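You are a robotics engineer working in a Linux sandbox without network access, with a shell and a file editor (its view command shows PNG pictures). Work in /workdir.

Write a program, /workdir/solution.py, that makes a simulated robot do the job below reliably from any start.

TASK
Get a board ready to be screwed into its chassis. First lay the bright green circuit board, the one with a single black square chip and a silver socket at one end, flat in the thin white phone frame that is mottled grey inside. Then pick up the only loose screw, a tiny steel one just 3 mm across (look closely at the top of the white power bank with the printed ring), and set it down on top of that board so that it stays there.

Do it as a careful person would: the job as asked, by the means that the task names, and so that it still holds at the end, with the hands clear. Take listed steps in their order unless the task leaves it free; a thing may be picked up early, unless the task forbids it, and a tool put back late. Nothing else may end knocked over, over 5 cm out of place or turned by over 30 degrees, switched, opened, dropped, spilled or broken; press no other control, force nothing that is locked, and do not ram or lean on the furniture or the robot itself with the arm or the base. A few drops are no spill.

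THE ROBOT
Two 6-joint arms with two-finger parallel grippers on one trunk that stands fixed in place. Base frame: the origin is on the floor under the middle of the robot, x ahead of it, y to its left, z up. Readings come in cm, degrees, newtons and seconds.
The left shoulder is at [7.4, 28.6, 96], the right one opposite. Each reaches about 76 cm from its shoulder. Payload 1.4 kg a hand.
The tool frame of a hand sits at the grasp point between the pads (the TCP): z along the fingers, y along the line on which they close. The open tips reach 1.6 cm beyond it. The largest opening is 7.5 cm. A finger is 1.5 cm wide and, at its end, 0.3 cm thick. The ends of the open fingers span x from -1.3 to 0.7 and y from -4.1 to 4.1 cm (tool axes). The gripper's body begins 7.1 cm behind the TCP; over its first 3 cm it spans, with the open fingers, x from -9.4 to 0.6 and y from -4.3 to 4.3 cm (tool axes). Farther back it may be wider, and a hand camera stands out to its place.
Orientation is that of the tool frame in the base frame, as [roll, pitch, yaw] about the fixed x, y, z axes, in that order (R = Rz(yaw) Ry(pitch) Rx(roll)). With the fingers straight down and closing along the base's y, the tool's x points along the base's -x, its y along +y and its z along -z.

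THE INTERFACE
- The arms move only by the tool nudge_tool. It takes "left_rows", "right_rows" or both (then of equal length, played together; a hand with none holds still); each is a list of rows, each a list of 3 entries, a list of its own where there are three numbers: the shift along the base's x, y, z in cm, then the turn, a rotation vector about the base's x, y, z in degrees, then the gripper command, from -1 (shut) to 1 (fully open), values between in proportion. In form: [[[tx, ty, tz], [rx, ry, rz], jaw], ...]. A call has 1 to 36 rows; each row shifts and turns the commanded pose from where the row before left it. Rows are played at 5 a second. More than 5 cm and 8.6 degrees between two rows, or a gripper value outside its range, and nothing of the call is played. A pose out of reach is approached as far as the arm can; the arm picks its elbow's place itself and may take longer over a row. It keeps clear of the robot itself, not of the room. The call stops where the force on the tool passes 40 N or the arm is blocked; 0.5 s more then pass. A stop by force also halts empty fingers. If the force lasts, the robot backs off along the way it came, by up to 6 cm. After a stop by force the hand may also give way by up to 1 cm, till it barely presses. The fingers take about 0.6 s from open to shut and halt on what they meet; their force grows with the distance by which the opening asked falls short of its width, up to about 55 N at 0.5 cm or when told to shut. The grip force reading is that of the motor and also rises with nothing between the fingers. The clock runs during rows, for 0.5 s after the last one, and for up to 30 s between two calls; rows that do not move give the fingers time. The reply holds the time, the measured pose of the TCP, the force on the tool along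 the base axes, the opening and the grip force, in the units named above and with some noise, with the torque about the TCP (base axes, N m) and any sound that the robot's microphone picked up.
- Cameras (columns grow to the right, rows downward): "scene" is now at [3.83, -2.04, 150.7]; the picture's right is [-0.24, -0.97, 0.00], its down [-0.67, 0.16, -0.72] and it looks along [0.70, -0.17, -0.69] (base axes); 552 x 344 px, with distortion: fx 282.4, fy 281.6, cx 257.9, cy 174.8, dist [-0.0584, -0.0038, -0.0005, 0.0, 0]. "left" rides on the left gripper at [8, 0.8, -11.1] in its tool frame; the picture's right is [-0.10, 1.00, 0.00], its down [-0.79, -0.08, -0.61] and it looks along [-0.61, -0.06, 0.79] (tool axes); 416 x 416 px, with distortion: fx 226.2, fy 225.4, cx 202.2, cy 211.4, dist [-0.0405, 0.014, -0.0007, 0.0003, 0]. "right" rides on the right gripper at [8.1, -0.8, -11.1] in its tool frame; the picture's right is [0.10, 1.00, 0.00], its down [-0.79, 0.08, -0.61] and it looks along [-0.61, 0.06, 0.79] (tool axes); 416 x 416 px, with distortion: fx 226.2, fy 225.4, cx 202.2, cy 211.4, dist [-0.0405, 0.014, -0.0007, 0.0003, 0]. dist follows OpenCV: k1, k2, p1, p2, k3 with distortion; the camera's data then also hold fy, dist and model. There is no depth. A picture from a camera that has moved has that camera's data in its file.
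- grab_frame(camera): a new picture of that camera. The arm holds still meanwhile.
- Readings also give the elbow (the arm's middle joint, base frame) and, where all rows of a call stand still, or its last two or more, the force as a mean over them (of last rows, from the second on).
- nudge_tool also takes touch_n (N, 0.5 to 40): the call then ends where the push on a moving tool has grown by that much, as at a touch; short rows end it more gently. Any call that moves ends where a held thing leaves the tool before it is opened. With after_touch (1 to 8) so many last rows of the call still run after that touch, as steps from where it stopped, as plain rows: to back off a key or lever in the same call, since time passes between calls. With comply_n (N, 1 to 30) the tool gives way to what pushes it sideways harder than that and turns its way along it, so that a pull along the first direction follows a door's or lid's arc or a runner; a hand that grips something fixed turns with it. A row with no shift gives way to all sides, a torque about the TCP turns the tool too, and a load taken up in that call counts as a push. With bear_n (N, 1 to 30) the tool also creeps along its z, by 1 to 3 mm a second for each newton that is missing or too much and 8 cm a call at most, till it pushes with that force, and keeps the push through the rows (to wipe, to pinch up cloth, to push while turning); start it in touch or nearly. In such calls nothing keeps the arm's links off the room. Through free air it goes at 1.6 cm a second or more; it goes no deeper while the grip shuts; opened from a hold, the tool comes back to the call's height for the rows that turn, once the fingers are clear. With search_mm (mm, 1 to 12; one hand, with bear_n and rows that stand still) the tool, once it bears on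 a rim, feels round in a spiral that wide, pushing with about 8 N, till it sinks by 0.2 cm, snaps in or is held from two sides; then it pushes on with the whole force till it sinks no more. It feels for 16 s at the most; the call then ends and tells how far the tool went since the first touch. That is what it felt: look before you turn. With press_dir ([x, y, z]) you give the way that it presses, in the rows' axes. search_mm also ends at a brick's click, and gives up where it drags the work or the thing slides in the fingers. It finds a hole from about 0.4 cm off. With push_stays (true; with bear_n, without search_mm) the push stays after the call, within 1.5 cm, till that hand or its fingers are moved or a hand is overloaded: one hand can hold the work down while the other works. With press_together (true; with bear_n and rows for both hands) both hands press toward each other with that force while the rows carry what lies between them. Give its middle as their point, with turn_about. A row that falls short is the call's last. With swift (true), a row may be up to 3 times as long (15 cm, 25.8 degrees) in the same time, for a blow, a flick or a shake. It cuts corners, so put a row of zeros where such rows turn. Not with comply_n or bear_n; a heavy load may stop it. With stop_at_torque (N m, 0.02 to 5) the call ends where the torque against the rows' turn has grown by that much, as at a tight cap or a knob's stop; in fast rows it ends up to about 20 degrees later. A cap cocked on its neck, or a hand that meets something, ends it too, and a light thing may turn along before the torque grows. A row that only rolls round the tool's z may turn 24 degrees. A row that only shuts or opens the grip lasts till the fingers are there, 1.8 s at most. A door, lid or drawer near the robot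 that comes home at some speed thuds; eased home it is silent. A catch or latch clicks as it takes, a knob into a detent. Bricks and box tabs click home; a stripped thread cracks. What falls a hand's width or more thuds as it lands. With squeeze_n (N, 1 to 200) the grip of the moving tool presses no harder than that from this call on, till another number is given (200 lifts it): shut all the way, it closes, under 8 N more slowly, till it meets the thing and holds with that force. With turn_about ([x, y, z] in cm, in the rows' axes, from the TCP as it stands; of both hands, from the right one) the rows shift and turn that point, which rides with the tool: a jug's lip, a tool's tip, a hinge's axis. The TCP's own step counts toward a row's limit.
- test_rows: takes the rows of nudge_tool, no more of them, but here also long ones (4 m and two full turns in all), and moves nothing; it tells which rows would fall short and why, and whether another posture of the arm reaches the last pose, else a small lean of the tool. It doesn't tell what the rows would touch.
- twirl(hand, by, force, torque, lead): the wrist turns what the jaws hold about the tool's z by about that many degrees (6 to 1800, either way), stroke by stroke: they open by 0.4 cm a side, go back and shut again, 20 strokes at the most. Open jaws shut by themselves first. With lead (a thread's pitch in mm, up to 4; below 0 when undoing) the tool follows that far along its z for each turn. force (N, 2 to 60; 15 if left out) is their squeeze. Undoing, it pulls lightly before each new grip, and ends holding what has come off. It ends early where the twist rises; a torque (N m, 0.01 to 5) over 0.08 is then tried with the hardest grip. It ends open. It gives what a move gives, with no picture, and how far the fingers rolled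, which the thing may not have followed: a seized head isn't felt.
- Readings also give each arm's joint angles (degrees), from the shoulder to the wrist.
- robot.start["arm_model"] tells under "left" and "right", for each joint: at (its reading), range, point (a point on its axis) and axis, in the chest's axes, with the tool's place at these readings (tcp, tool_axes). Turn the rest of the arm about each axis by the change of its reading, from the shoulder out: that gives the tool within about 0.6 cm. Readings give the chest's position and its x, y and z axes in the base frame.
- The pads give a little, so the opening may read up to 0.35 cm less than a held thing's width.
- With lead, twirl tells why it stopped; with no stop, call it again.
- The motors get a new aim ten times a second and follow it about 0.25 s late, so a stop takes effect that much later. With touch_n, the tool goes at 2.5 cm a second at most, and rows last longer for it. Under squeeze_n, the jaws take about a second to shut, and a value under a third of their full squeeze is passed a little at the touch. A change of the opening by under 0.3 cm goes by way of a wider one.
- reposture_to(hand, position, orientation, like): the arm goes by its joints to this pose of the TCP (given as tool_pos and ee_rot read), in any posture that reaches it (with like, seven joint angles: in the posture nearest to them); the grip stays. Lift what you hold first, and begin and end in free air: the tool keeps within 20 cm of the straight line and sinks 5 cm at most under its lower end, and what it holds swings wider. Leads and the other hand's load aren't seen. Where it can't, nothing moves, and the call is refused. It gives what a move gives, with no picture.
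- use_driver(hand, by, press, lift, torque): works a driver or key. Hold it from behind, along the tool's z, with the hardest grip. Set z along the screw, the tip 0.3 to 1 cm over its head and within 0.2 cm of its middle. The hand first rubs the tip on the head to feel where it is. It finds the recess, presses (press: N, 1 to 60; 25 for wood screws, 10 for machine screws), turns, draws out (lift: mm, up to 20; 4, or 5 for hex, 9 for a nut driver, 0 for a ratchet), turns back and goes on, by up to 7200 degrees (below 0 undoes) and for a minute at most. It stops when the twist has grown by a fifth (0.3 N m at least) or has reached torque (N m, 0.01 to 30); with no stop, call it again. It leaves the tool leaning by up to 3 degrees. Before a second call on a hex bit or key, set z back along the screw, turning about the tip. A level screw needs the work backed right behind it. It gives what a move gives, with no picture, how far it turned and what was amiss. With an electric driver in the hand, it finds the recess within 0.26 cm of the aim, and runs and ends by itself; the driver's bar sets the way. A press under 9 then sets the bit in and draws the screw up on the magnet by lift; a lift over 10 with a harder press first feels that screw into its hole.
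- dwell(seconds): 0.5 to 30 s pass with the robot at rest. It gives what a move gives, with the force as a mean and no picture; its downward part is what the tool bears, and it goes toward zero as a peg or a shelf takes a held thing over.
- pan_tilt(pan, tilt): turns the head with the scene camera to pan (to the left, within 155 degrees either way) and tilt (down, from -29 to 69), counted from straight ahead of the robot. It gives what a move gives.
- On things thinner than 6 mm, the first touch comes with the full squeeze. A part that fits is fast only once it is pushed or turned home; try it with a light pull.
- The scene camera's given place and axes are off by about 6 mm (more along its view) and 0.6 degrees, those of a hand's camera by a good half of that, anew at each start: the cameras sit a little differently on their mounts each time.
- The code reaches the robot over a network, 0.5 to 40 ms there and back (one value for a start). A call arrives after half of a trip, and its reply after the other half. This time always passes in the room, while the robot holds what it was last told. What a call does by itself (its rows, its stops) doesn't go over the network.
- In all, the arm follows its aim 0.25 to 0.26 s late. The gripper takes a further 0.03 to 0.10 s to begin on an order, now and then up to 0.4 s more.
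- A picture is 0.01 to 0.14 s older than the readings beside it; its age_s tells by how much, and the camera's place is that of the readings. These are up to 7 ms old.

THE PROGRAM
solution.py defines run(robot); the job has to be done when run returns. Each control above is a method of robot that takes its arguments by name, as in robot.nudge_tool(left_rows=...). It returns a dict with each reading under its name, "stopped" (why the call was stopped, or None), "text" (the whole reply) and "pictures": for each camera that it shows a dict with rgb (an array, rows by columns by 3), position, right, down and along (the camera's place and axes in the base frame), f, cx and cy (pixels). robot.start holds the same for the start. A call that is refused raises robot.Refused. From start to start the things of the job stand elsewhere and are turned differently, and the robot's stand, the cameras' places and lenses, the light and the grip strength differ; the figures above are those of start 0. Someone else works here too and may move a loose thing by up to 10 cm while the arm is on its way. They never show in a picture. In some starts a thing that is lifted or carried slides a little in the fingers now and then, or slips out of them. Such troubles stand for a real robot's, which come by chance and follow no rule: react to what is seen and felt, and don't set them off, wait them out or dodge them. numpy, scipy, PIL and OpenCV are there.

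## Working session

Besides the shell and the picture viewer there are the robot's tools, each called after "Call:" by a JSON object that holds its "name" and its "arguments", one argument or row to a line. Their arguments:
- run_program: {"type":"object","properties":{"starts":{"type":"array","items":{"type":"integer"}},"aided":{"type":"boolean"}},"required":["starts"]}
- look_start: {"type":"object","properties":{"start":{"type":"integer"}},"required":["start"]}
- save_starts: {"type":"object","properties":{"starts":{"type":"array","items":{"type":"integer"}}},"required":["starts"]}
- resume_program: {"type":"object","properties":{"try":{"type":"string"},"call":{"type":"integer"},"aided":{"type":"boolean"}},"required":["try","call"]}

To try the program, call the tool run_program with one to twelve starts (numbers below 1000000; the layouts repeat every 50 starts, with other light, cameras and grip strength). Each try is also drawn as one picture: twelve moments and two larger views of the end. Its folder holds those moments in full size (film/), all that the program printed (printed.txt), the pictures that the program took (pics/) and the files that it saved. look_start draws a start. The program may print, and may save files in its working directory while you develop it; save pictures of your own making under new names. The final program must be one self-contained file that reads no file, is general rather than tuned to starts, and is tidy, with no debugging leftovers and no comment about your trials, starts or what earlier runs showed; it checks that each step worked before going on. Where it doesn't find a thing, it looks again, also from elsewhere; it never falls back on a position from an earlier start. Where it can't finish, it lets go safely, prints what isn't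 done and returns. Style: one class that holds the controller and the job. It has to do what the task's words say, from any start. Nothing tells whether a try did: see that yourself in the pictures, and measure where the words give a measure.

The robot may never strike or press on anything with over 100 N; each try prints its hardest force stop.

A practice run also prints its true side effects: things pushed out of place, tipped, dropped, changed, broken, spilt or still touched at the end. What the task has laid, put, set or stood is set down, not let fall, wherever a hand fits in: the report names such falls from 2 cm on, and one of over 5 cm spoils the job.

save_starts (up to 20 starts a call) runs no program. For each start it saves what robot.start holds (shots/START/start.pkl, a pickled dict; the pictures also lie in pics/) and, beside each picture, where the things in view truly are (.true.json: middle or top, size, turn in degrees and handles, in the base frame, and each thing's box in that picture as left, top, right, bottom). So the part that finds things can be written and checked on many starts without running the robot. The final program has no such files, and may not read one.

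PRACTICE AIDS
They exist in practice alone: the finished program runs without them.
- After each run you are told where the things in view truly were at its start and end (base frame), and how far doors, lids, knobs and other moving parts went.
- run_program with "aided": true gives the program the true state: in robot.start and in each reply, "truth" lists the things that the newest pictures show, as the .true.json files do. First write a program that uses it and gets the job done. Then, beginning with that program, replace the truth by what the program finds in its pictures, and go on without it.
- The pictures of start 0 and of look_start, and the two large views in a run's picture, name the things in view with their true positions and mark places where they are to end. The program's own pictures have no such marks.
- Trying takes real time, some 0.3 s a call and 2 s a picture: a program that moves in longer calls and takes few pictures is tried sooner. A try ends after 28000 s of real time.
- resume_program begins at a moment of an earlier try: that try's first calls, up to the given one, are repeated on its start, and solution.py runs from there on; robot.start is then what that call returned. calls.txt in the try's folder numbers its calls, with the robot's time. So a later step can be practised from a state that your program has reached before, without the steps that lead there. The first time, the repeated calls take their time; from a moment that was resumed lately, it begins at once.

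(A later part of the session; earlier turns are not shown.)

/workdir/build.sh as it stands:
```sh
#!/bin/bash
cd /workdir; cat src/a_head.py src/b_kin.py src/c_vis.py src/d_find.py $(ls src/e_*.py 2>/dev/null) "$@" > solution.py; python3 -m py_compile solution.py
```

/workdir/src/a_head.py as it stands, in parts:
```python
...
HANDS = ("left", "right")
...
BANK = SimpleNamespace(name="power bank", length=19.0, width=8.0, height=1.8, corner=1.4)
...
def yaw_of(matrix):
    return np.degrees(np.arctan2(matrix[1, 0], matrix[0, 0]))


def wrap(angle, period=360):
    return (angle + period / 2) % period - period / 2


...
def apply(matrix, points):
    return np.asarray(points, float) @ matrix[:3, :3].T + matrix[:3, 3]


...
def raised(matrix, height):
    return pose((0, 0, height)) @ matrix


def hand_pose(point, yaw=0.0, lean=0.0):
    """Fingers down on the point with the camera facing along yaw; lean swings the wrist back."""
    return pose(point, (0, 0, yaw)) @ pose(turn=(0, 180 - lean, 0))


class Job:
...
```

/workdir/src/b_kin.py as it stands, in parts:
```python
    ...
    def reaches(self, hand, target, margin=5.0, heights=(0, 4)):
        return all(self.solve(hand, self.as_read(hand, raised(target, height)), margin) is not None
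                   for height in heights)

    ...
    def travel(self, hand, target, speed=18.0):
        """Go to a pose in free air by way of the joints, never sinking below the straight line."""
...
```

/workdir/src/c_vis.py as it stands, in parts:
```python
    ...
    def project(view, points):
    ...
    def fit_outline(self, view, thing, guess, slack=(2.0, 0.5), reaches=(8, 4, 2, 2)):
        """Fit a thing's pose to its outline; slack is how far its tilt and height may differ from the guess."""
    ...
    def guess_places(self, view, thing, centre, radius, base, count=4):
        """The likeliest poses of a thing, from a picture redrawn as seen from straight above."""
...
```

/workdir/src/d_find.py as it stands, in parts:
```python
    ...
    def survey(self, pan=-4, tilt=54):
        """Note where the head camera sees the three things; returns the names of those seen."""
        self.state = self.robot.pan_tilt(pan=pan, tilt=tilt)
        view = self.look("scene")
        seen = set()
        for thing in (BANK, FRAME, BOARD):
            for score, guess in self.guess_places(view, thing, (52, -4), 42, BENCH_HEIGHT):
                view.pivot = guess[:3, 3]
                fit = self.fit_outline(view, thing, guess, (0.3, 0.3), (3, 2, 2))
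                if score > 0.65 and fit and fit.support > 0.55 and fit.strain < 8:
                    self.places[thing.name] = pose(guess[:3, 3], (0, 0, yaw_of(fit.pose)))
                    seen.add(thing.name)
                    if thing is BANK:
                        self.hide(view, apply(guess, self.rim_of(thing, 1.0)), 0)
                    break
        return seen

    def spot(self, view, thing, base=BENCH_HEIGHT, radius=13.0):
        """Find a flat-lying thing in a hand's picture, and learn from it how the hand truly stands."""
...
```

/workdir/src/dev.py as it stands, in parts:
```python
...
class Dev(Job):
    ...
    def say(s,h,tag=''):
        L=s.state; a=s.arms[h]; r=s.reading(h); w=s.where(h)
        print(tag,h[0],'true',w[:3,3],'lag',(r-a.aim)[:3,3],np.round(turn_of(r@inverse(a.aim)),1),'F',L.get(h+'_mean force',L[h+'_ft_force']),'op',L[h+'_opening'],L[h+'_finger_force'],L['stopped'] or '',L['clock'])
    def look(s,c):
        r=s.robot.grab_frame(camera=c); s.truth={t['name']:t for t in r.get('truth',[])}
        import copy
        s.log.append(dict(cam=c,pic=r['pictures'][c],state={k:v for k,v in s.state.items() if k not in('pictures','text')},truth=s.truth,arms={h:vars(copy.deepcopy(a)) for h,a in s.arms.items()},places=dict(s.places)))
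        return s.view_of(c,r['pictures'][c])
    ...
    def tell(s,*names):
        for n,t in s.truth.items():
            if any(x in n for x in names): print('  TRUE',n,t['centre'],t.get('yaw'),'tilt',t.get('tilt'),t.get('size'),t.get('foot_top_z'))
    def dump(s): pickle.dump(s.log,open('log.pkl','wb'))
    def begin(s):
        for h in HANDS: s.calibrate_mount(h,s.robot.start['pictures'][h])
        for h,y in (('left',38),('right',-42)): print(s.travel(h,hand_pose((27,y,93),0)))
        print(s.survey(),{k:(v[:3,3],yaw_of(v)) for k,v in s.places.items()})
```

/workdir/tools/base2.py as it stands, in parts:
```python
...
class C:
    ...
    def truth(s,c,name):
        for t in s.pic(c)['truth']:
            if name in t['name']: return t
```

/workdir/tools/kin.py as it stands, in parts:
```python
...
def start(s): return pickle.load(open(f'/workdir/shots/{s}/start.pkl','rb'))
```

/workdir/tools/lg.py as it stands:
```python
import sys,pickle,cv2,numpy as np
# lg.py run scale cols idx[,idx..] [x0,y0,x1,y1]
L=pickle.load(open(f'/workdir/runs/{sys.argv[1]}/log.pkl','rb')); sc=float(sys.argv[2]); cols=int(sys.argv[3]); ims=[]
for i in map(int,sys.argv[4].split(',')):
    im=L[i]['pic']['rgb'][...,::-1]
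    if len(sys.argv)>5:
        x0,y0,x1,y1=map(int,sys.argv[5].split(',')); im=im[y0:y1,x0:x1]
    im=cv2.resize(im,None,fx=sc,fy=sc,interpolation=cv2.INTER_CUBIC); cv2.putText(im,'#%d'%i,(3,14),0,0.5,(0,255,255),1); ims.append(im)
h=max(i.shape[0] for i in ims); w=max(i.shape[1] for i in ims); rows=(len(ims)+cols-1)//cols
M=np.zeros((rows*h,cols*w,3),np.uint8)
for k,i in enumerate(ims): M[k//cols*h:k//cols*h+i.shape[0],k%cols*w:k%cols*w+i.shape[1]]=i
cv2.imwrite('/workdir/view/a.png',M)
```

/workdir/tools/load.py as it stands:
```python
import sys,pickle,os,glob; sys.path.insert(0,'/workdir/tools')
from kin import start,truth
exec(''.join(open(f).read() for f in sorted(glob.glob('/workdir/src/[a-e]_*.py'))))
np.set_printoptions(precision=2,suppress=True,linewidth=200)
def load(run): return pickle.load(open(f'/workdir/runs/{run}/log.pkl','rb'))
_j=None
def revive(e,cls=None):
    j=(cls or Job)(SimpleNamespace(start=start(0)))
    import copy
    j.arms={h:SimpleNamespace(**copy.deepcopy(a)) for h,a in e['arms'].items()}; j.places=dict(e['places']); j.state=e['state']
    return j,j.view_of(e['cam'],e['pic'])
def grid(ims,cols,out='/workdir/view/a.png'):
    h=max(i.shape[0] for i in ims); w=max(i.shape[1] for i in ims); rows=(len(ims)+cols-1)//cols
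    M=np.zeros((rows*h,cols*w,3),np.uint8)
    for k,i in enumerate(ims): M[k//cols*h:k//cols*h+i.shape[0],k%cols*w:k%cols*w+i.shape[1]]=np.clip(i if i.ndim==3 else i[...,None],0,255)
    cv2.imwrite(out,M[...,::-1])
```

View /workdir/start0/pics/000_scene.png

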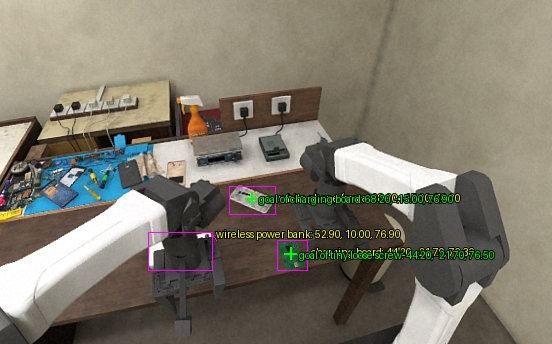

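```bash
cd /workdir; cat > /tmp/r.py <<'E'
exec(open('/workdir/tools/load.py').read())
j=Job(SimpleNamespace(start=start(0)))
def minlean(h,p,hs=(0,2.5),m=3):
    o=p[:2]-j.arms[h].points[0,:2]; b=np.degrees(np.arctan2(o[1],o[0]))
    for l in range(0,62,2):
        if j.reaches(h,hand_pose(p,b,l),m,hs): return l
    return 99
for h in HANDS: print(j.arms[h].points[0])
for R in range(46,74,2): print(R,[minlean('right',np.array([6+R,-30,z]),(0,)) for z in (76.8,77.8,80,83)])
for s in range(40):
    T=truth(s)
    if 'wireless power bank' not in T or 'white phone frame' not in T: print(s,'missing',list(T)); continue
    S=np.array(T['wireless power bank']['centre'])+[0,1.9,0.9]; F=np.array(T['white phone frame']['centre'])+[0,0,.5]; fy=T['white phone frame']['yaw']
    out=[]
    for h in HANDS:
        sh=j.arms[h].points[0]; Rs=np.linalg.norm((S-sh)[:2]); Rf=np.linalg.norm((F-sh)[:2]); u=(F-sh)*[1,1,0]/Rf
        out.append('%s screw R%.0f l%2d | frame R%.0f rel%4.0f l%2d'%(h[0],Rs,minlean(h,S),Rf,wrap(fy-np.degrees(np.arctan2(u[1],u[0])),180),minlean(h,F-2*u)))
    print('%2d'%s,'   '.join(out))
E
python3 /tmp/r.py
```

```text
[ 6.02 30.   91.9 ]
[  6.02 -30.    91.9 ]
46 [0, 0, 0, 0]
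48 [0, 0, 2, 2]
50 [4, 4, 6, 8]
52 [8, 10, 10, 12]
54 [14, 14, 14, 16]
56 [18, 18, 18, 20]
58 [22, 22, 24, 24]
60 [26, 26, 28, 28]
62 [30, 32, 32, 34]
64 [36, 36, 36, 38]
66 [40, 40, 42, 42]
68 [46, 46, 46, 46]
70 [50, 50, 52, 52]
72 [56, 56, 56, 58]
 0 l screw R50 l 6 | frame R77 rel  83 l99   r screw R63 l34 | frame R64 rel  33 l32
 1 l screw R38 l 0 | frame R56 rel  -4 l16   r screw R64 l36 | frame R56 rel -68 l14
 2 l screw R49 l 2 | frame R63 rel   2 l28   r screw R66 l42 | frame R55 rel -59 l12
 3 l screw R44 l 0 | frame R61 rel   8 l24   r screw R63 l34 | frame R56 rel -53 l14
 4 l screw R49 l 2 | frame R66 rel  15 l36   r screw R66 l42 | frame R62 rel -41 l28
 5 l screw R44 l 0 | frame R61 rel  49 l26   r screw R63 l34 | frame R57 rel -12 l16
 6 l screw R44 l 0 | frame R70 rel -75 l46   r screw R63 l34 | frame R62 rel  52 l28
 7 l screw R49 l 2 | frame R73 rel -62 l52   r screw R66 l42 | frame R65 rel  67 l34
 8 l screw R46 l 0 | frame R55 rel -89 l12   r screw R59 l26 | frame R42 rel  17 l 0
 9 l screw R43 l 0 | frame R67 rel   4 l38   r screw R67 l42 | frame R67 rel -50 l38
10 l screw R49 l 2 | frame R74 rel -76 l58   r screw R66 l42 | frame R67 rel  54 l38
11 l screw R39 l 0 | frame R66 rel -37 l36   r screw R60 l26 | frame R55 rel  85 l12
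12 l screw R50 l 6 | frame R78 rel  -9 l99   r screw R63 l34 | frame R63 rel -58 l30
13 l screw R44 l 0 | frame R71 rel -62 l48   r screw R63 l34 | frame R65 rel  66 l34
14 l screw R39 l 0 | frame R53 rel -53 l 8   r screw R60 l26 | frame R50 rel  56 l 2
15 l screw R46 l 0 | frame R70 rel -62 l46   r screw R59 l26 | frame R60 rel  64 l22
16 l screw R39 l 0 | frame R64 rel  40 l30   r screw R60 l26 | frame R47 rel -23 l 0
17 l screw R43 l 0 | frame R61 rel   3 l24   r screw R67 l42 | frame R58 rel -58 l18
18 l screw R46 l 0 | frame R66 rel  34 l38   r screw R59 l26 | frame R56 rel -24 l14
19 l screw R46 l 0 | frame R71 rel -50 l48   r screw R59 l26 | frame R60 rel  76 l22
20 l screw R39 l 0 | frame R64 rel -80 l30   r screw R60 l26 | frame R56 rel  40 l14
21 l screw R41 l 0 | frame R56 rel -49 l14   r screw R56 l18 | frame R48 rel  61 l 0
22 l screw R38 l 0 | frame R59 rel  54 l20   r screw R64 l36 | frame R54 rel -10 l 8
23 l screw R44 l 0 | frame R67 rel -26 l38   r screw R63 l34 | frame R51 rel -85 l 2
24 l screw R46 l 0 | frame R69 rel -29 l44   r screw R59 l26 | frame R59 rel -85 l20
25 l screw R39 l 0 | frame R51 rel  23 l 4   r screw R60 l26 | frame R43 rel -56 l 0
26 l screw R44 l 0 | frame R57 rel  20 l16   r screw R63 l34 | frame R50 rel -48 l 2
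27 l screw R46 l 0 | frame R67 rel  30 l40   r screw R59 l26 | frame R55 rel -28 l12
28 l screw R46 l 0 | frame R69 rel  59 l44   r screw R59 l26 | frame R58 rel   4 l18
29 l screw R50 l 6 | frame R71 rel  26 l48   r screw R63 l34 | frame R61 rel -27 l26
30 l screw R46 l 0 | frame R61 rel  47 l26   r screw R59 l26 | frame R51 rel -17 l 4
31 l screw R41 l 0 | frame R64 rel  47 l32   r screw R56 l18 | frame R56 rel -12 l14
32 l screw R49 l 2 | frame R73 rel  28 l54   r screw R66 l42 | frame R64 rel -24 l32
33 l screw R44 l 0 | frame R55 rel  63 l12   r screw R63 l34 | frame R48 rel  -8 l 0
34 l screw R38 l 0 | frame R62 rel  45 l26   r screw R64 l36 | frame R61 rel -14 l24
35 l screw R39 l 0 | frame R67 rel -40 l38   r screw R60 l26 | frame R56 rel  82 l14
36 l screw R39 l 0 | frame R65 rel  13 l34   r screw R60 l26 | frame R56 rel -46 l14
37 l screw R50 l 6 | frame R60 rel  55 l22   r screw R63 l34 | frame R49 rel -11 l 0
38 l screw R39 l 0 | frame R65 rel -20 l34   r screw R60 l26 | frame R54 rel -80 l10
39 l screw R44 l 0 | frame R53 rel -49 l 8   r screw R63 l34 | frame R44 rel  56 l 0
```

```bash
cd /workdir; for s in 0 1 2 5; do echo == $s; grep -v '^ *TRUE' runs/007_start$s/printed.txt | cut -c1-200 | head -14;  grep 'TRUE' runs/007_start$s/printed.txt | tail -1; done; python3 tools/lg.py 007_start1 1.0 3 1,2,3,4,5,6
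```

```text
== 0
True
True
{'board', 'frame'} {'frame': (array([ 68.75, -15.25,  76.  ]), np.float64(47.29782147051308)), 'board': (array([ 44.7, -21.8,  76. ]), np.float64(1.7720974121443065))}
Traceback (most recent call last):
  File "solution.py", line 479, in run
    try: exp(j,h)
         ~~~^^^^^
  File "solution.py", line 483, in exp
    b=j.places['power bank'][:3,3]
      ~~~~~~~~^^^^^^^^^^^^^^
== 1
True
True
{'power bank', 'board', 'frame'} {'power bank': (array([43.2 , 20.45, 76.  ]), np.float64(90.02292578648279)), 'frame': (array([54.05, -0.2 , 76.  ]), np.float64(144.20191996865321)), 'board': (array(
  spot#1 power bank [43.36 19.5  76.  ] 89.8 tilt [1.34 2.71] sag -0.40 su 1.00 seen 0.93 st 0.5
  spot#2 power bank [44.27 18.48 76.  ] 90.0 tilt [1.72 3.52] sag 0.32 su 0.84 seen 0.61 st 1.8
  spot#3 power bank [44.17 20.51 76.  ] 90.2 tilt [1.17 3.92] sag 0.11 su 0.90 seen 0.55 st 0.5
  spot#4 power bank [44.3  20.06 76.  ] 90.2 tilt [0.39 4.28] sag 0.10 su 1.00 seen 0.60 st 0.5
REL [0.  1.9 1. ]
  spot#5 power bank [44.3  20.06 76.  ] 90.2 tilt [0.39 4.28] sag 0.10 NONE
  spot#6 power bank [44.3  20.06 76.  ] 90.2 tilt [0.39 4.28] sag 0.10 NONE
  TRUE green precision screwdriver [82.5, 47.1, 77.0] -6.0 tilt 1 [12.5, 1.8, 1.8] [76.0, 78.0]
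== 2
True
True
{'board', 'power bank', 'frame'} {'power bank': (array([54.05, 15.9 , 76.  ]), np.float64(90.06064433251136)), 'frame': (array([57.2 , -7.55, 76.  ]), np.float64(145.0023029415979)), 'board': (array([
  spot#1 power bank [53.11 15.18 76.  ] 87.9 tilt [ 0.73 -4.55] sag 0.36 su 1.00 seen 1.00 st 0.9
  spot#2 power bank [53.11 15.18 76.  ] 87.9 tilt [ 0.73 -4.55] sag 0.36 NONE
  spot#3 power bank [52.94 15.69 76.  ] 87.9 tilt [ 0.66 -3.07] sag 0.48 su 1.00 seen 0.65 st 1.0
  spot#4 power bank [54.28 15.99 76.  ] 87.8 tilt [ 0.87 -2.79] sag 1.85 su 0.99 seen 0.69 st 3.4
REL [0.  1.9 1. ]
  spot#5 power bank [52.84 15.28 76.  ] 87.9 tilt [ 2.17 -3.09] sag 0.22 su 1.00 seen 0.91 st 3.8
  spot#6 power bank [52.86 15.18 76.  ] 88.0 tilt [ 2.04 -3.58] sag 0.14 su 1.00 seen 0.81 st 0.3
  TRUE yellow tester screwdriver [85.8, 47.1, 76.9] 40.0 tilt 0 [13.7, 1.4, 1.4] [76.1, 77.6]
== 5
True
True
{'board', 'power bank', 'frame'} {'power bank': (array([48.8, 15.9, 76. ]), np.float64(89.69198043786176)), 'frame': (array([57.55, -4.05, 76.  ]), np.float64(14.277751695659681)), 'board': (array([ 4
  spot#1 power bank [48.39 14.77 76.  ] 90.0 tilt [-0.68 -0.5 ] sag -0.09 su 1.00 seen 1.00 st 0.1
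  spot#2 power bank [49.33 13.85 76.  ] 90.3 tilt [-0.48  0.97] sag 1.10 su 0.87 seen 0.60 st 2.9
  spot#3 power bank [49.3 15.8 76. ] 90.6 tilt [-0.72  0.69] sag 0.75 su 0.93 seen 0.65 st 0.9
  spot#4 power bank [49.27 15.04 76.  ] 90.5 tilt [-0.93  1.03] sag 0.82 su 1.00 seen 0.60 st 0.2
REL [0.  1.9 1. ]
  spot#5 power bank [49.27 15.04 76.  ] 90.5 tilt [-0.93  1.03] sag 0.82 NONE
  spot#6 power bank [48.09 15.02 76.  ] 89.6 tilt [-1.07  1.15] sag 1.47 su 0.77 seen 0.71 st 1.6
  TRUE green precision screwdriver [87.5, 42.1, 77.0] -6.0 tilt 1 [12.5, 1.8, 1.8] [76.0, 78.0]
```

View /workdir/view/a.png

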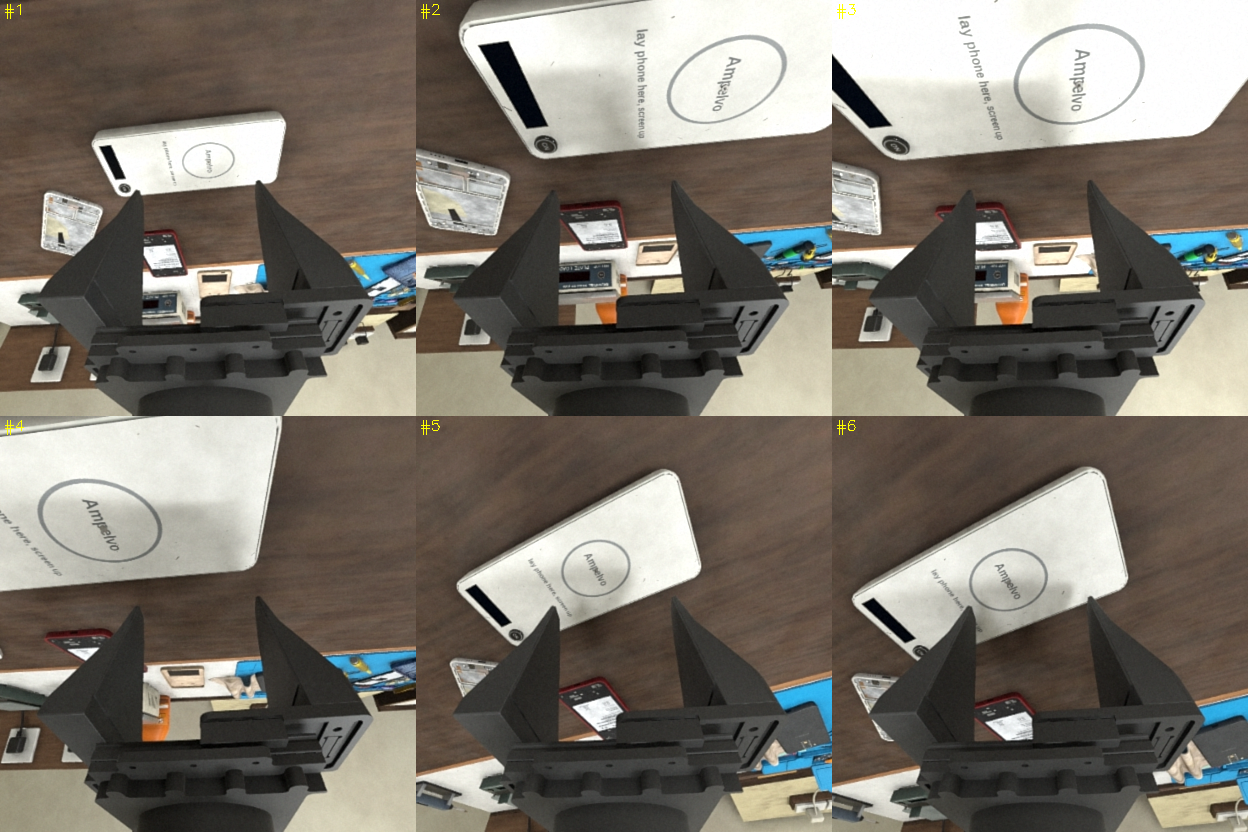

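```bash
cd /workdir; cat > /tmp/z.py <<'E'
exec(open('/workdir/tools/load.py').read())
ims=[]
for run in ('007_start1','007_start2','007_start5'):
    L=load(run)
    for i in (2,3,5,6):
        j,v=revive(L[i]); im=v.rgb
        # find ring by projecting
        p=L[-1]['places']['power bank'] if i==6 else L[i+1]['places']['power bank']
        c=j.project(v,p[:3,3]+[0,1.9,1.8]); x,y=int(c[0]),int(c[1]); x=np.clip(x,45,370); y=np.clip(y,45,370)
        ims.append(cv2.resize(im[y-45:y+45,x-45:x+45],None,fx=3.5,fy=3.5,interpolation=cv2.INTER_CUBIC))
        print(run,i,[ (t['centre'],t.get('tilt'),t.get('box')) for n,t in L[i]['truth'].items() if 'loose screw' in n])
grid(ims,4)
E
python3 /tmp/z.py
```

```text
007_start1 2 [([42.9, 21.9, 77.9], 0, None)]
007_start1 3 [([42.9, 21.9, 77.9], 0, None)]
007_start1 5 []
007_start1 6 []
007_start2 2 [([52.9, 16.9, 77.9], 0, None)]
007_start2 3 [([52.9, 16.9, 77.9], 0, None)]
007_start2 5 []
007_start2 6 []
007_start5 2 [([47.9, 16.9, 77.9], 0, None)]
007_start5 3 [([47.9, 16.9, 77.9], 0, None)]
007_start5 5 []
007_start5 6 [([45.5, 10.4, 77.9], 0, None)]
```

View /workdir/view/a.png

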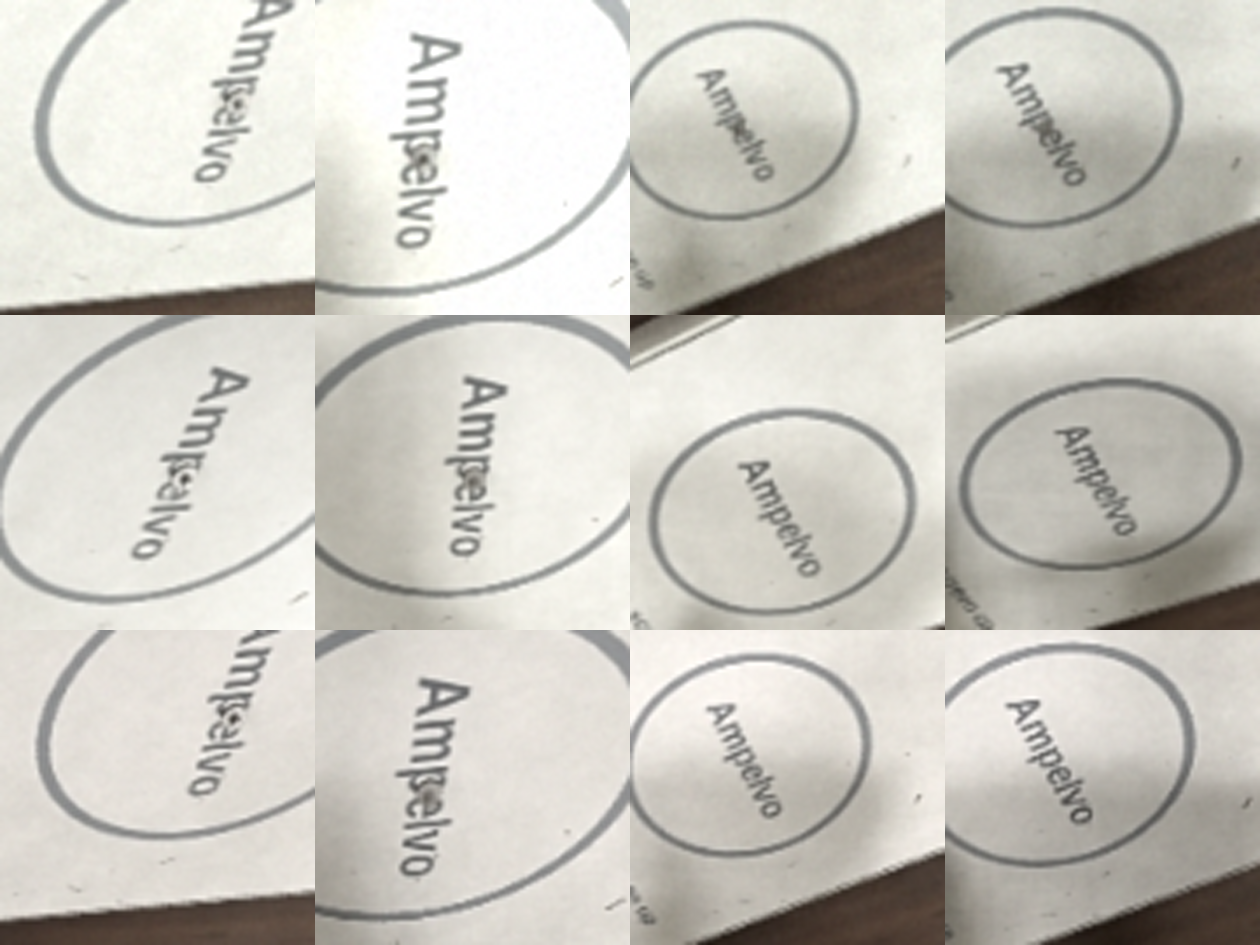

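```bash
cd /workdir; cat > /tmp/p.py <<'E'
exec(open('/workdir/tools/load.py').read())
CELL=0.04
def top(j,v,place,size):
    u,w=np.meshgrid(*[np.arange(-s/2,s/2,CELL) for s in size])
    px=j.project(v,apply(place,np.stack([u,w,0*u],-1))).astype(np.float32)
    g=cv2.remap(v.rgb.mean(-1),px[...,0],px[...,1],cv2.INTER_CUBIC,borderMode=cv2.BORDER_REPLICATE)
    k=cv2.remap(v.free,px[...,0],px[...,1],cv2.INTER_LINEAR)>0.99
    return g,k
def ink(g):
    bg=cv2.medianBlur(np.clip(g,0,255).astype(np.uint8),25).astype(np.float32)
    return (g-bg)/(np.maximum(bg,g)+20)
ims=[]
for run in ('007_start1','007_start2','007_start5'):
    L=load(run); P=raised(L[2]['places']['power bank'],1.8)
    j,v=revive(L[1]); j.spot(v,BANK); arms=j.arms
    g0,k0=top(j,v,P,(21,10)); 
    u,w=np.meshgrid(*[np.arange(-s/2,s/2,CELL) for s in (21,10)]); face=(abs(u)<9)&(abs(w)<3.5)
    i0=ink(g0)*face
    ims.append(g0)
    out=[]
    for i in (2,3,4):
        j,v=revive(L[i]); g,k=top(j,v,P,(21,10)); a=ink(g)*k
        r=cv2.matchTemplate(np.pad(cv2.GaussianBlur(a,(0,0),3),50),cv2.GaussianBlur(i0,(0,0),3),cv2.TM_CCORR); y,x=np.unravel_index(r.argmax(),r.shape)
        H=np.array([[1,0,x-50],[0,1,y-50],[0,0,1]],np.float32)
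        for s in (5,2.5,1.2):
            m=(cv2.warpPerspective(face.astype(np.uint8),H,face.shape[::-1])*k).astype(np.uint8)
            cc,H=cv2.findTransformECC(cv2.GaussianBlur(i0,(0,0),s),cv2.GaussianBlur(a*m,(0,0),s),H,cv2.MOTION_HOMOGRAPHY,(3,40,1e-5),m,1)
        print(run,i,x-50,y-50,cc)
        W=lambda z:cv2.warpPerspective(z.astype(np.float32),H,face.shape[::-1],flags=cv2.WARP_INVERSE_MAP|cv2.INTER_CUBIC)
        out.append((W(a),(W(k)>0.99)&face)); ims.append(W(g))
    for p,q in ((0,1),(1,2),(0,2)):
        m=out[p][1]&out[q][1]
        ims.append(128+500*cv2.GaussianBlur((out[p][0]-out[q][0])*m,(0,0),1))
    ims.append(128+200*i0)
grid([cv2.resize(i,None,fx=.75,fy=.75,interpolation=cv2.INTER_AREA) for i in ims],4)
E
python3 /tmp/p.py
```

```text
007_start1 2 -10 -1 0.8210796036401985
007_start1 3 -26 -24 0.779948265737882
007_start1 4 -12 -14 0.8982831815492182
007_start2 2 11 2 0.9336397639953402
007_start2 3 15 5 0.9177875927540927
007_start2 4 9 8 0.9548827358096634
007_start5 2 -6 6 0.9152247107060237
007_start5 3 -32 -30 0.3785147488830863
007_start5 4 -20 -14 0.9436853295917044
```

View /workdir/view/a.png

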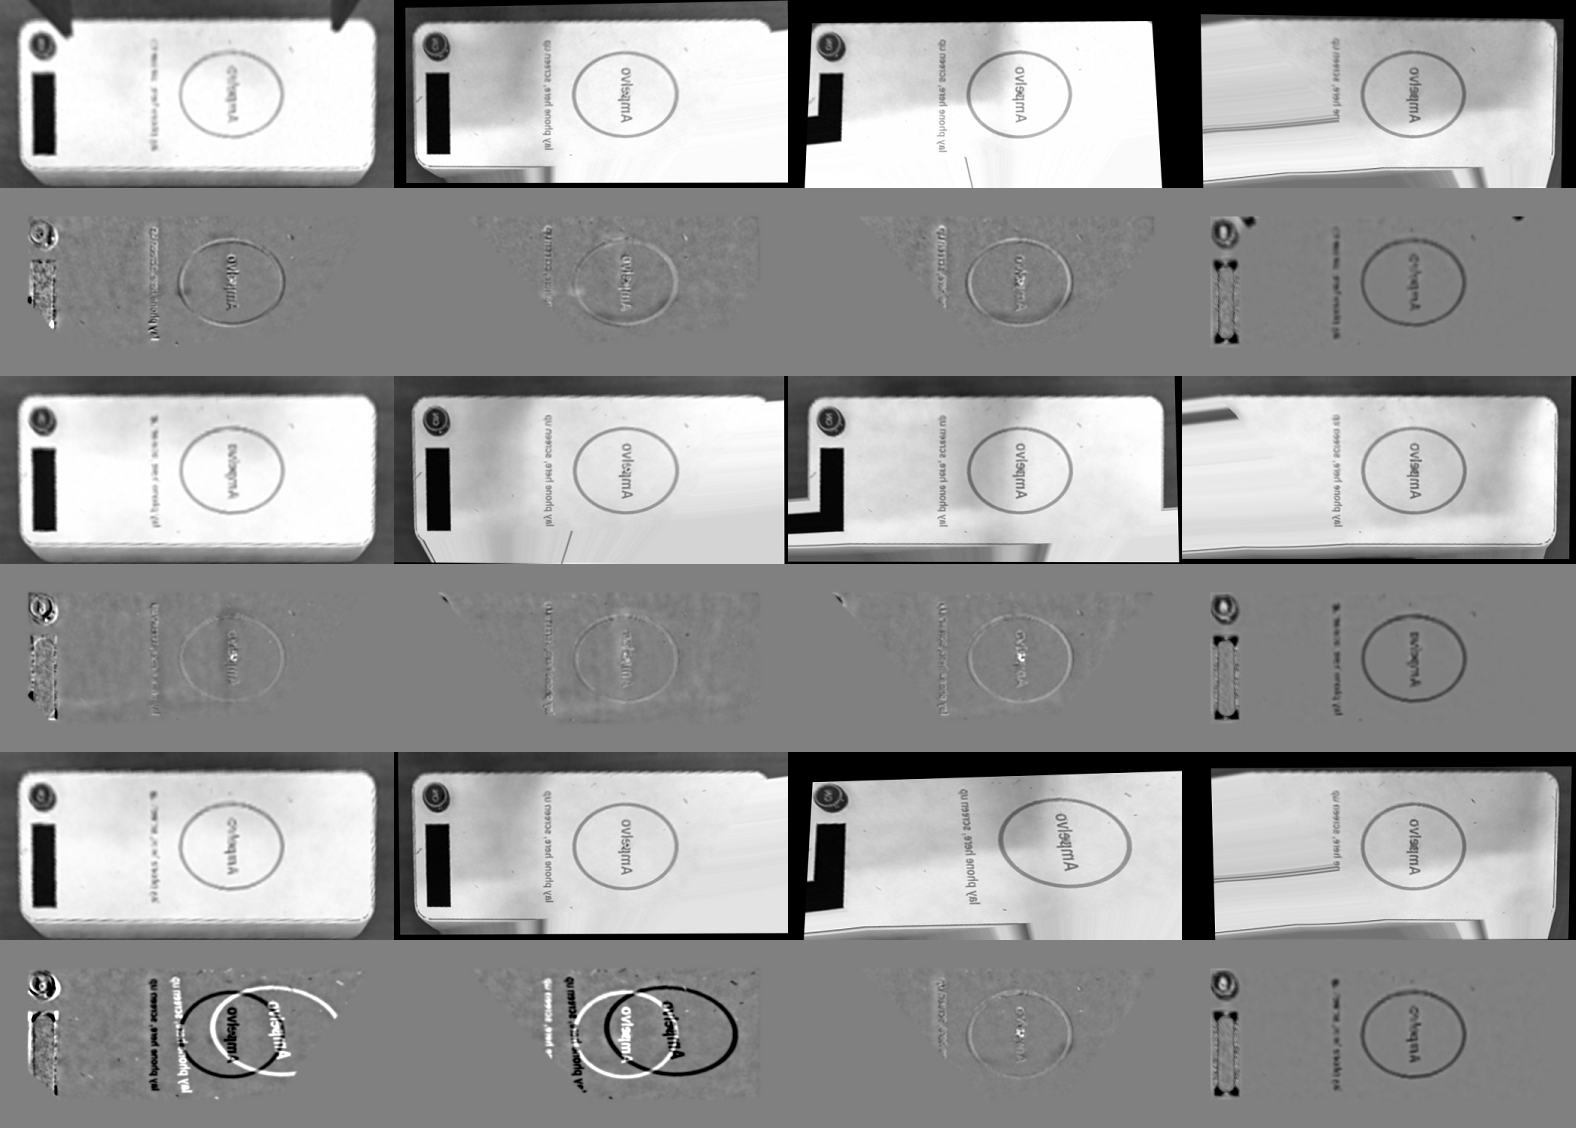

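```bash
cd /workdir; cat > /tmp/s.py <<'E'
exec(open('/workdir/tools/load.py').read())
L=load('007_start0'); j,v=revive(L[0])
for sc,g in j.guess_places(v,BANK,(52,-4),42,76):
    v.pivot=g[:3,3]; f=j.fit_outline(v,BANK,g,(0.3,0.3),(3,2,2)); print(sc,g[:3,3],yaw_of(g),f and (f.support,f.strain,f.sides))
grid([cv2.resize(v.rgb,None,fx=1.5,fy=1.5)],1)
E
python3 /tmp/s.py
```

```text
0.8712171 [53.35  9.95 76.  ] 90.0 (np.float64(0.9895833333333334), np.float64(10.197885856028481), array([23, 24, 24, 24]))
0.7757119 [ 67.35 -15.95  76.  ] 48.00000000000001 (np.float64(0.7395833333333334), np.float64(55.998548147309464), array([23,  0, 24, 24]))
0.56817883 [ 70.15 -12.8   76.  ] 48.00000000000001 (np.float64(1.0), np.float64(60.34556993798819), array([24, 24, 24, 24]))
0.56320554 [53.   14.15 76.  ] 90.0 None
```

View /workdir/view/a.png

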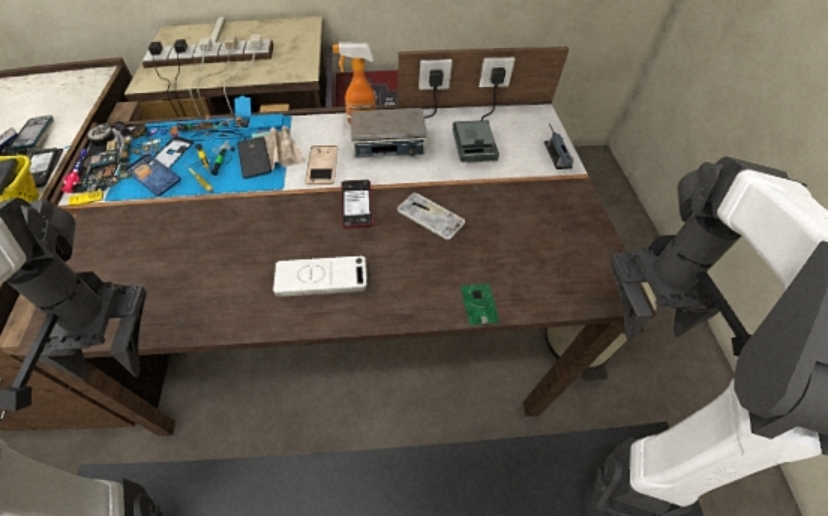

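```bash
cd /workdir; sed -i 's/fit.strain < 8:/fit.strain < 22:/' src/d_find.py; cat > /tmp/x.py <<'E'
def run(robot):
    j=Dev(robot); h='left'
    try: exp(j,h)
    finally: j.dump()
def exp(j,h):
    j.begin()
    b=j.places['power bank'][:3,3]
    for k in range(2):
        print(j.travel(h,hand_pose(b+[2.5,0,8],0,20))); j.spot(j.look(h),BANK); j.tell('loose screw')
        b=j.places['power bank'][:3,3]
    for yaw,lean,beyond,z in ((0,27,5,2.5),(-60,35,4,2),(-60,42,4,2),(-75,42,1,2),(-20,42,4,2),(20,42,3,2)):
        p=b+[beyond*np.cos(np.radians(yaw)),1+beyond*np.sin(np.radians(yaw)),1.8+z]
        if not j.travel(h,hand_pose(p,yaw,lean)): print('no',yaw,lean)
        j.look(h); j.say(h); j.tell('loose screw')
    j.travel(h,hand_pose(b+[2.5,0,8],0,20)); j.spot(j.look(h),BANK); j.tell('loose screw')
E
./build.sh src/dev.py /tmp/x.py
```

```text
(no output)
```

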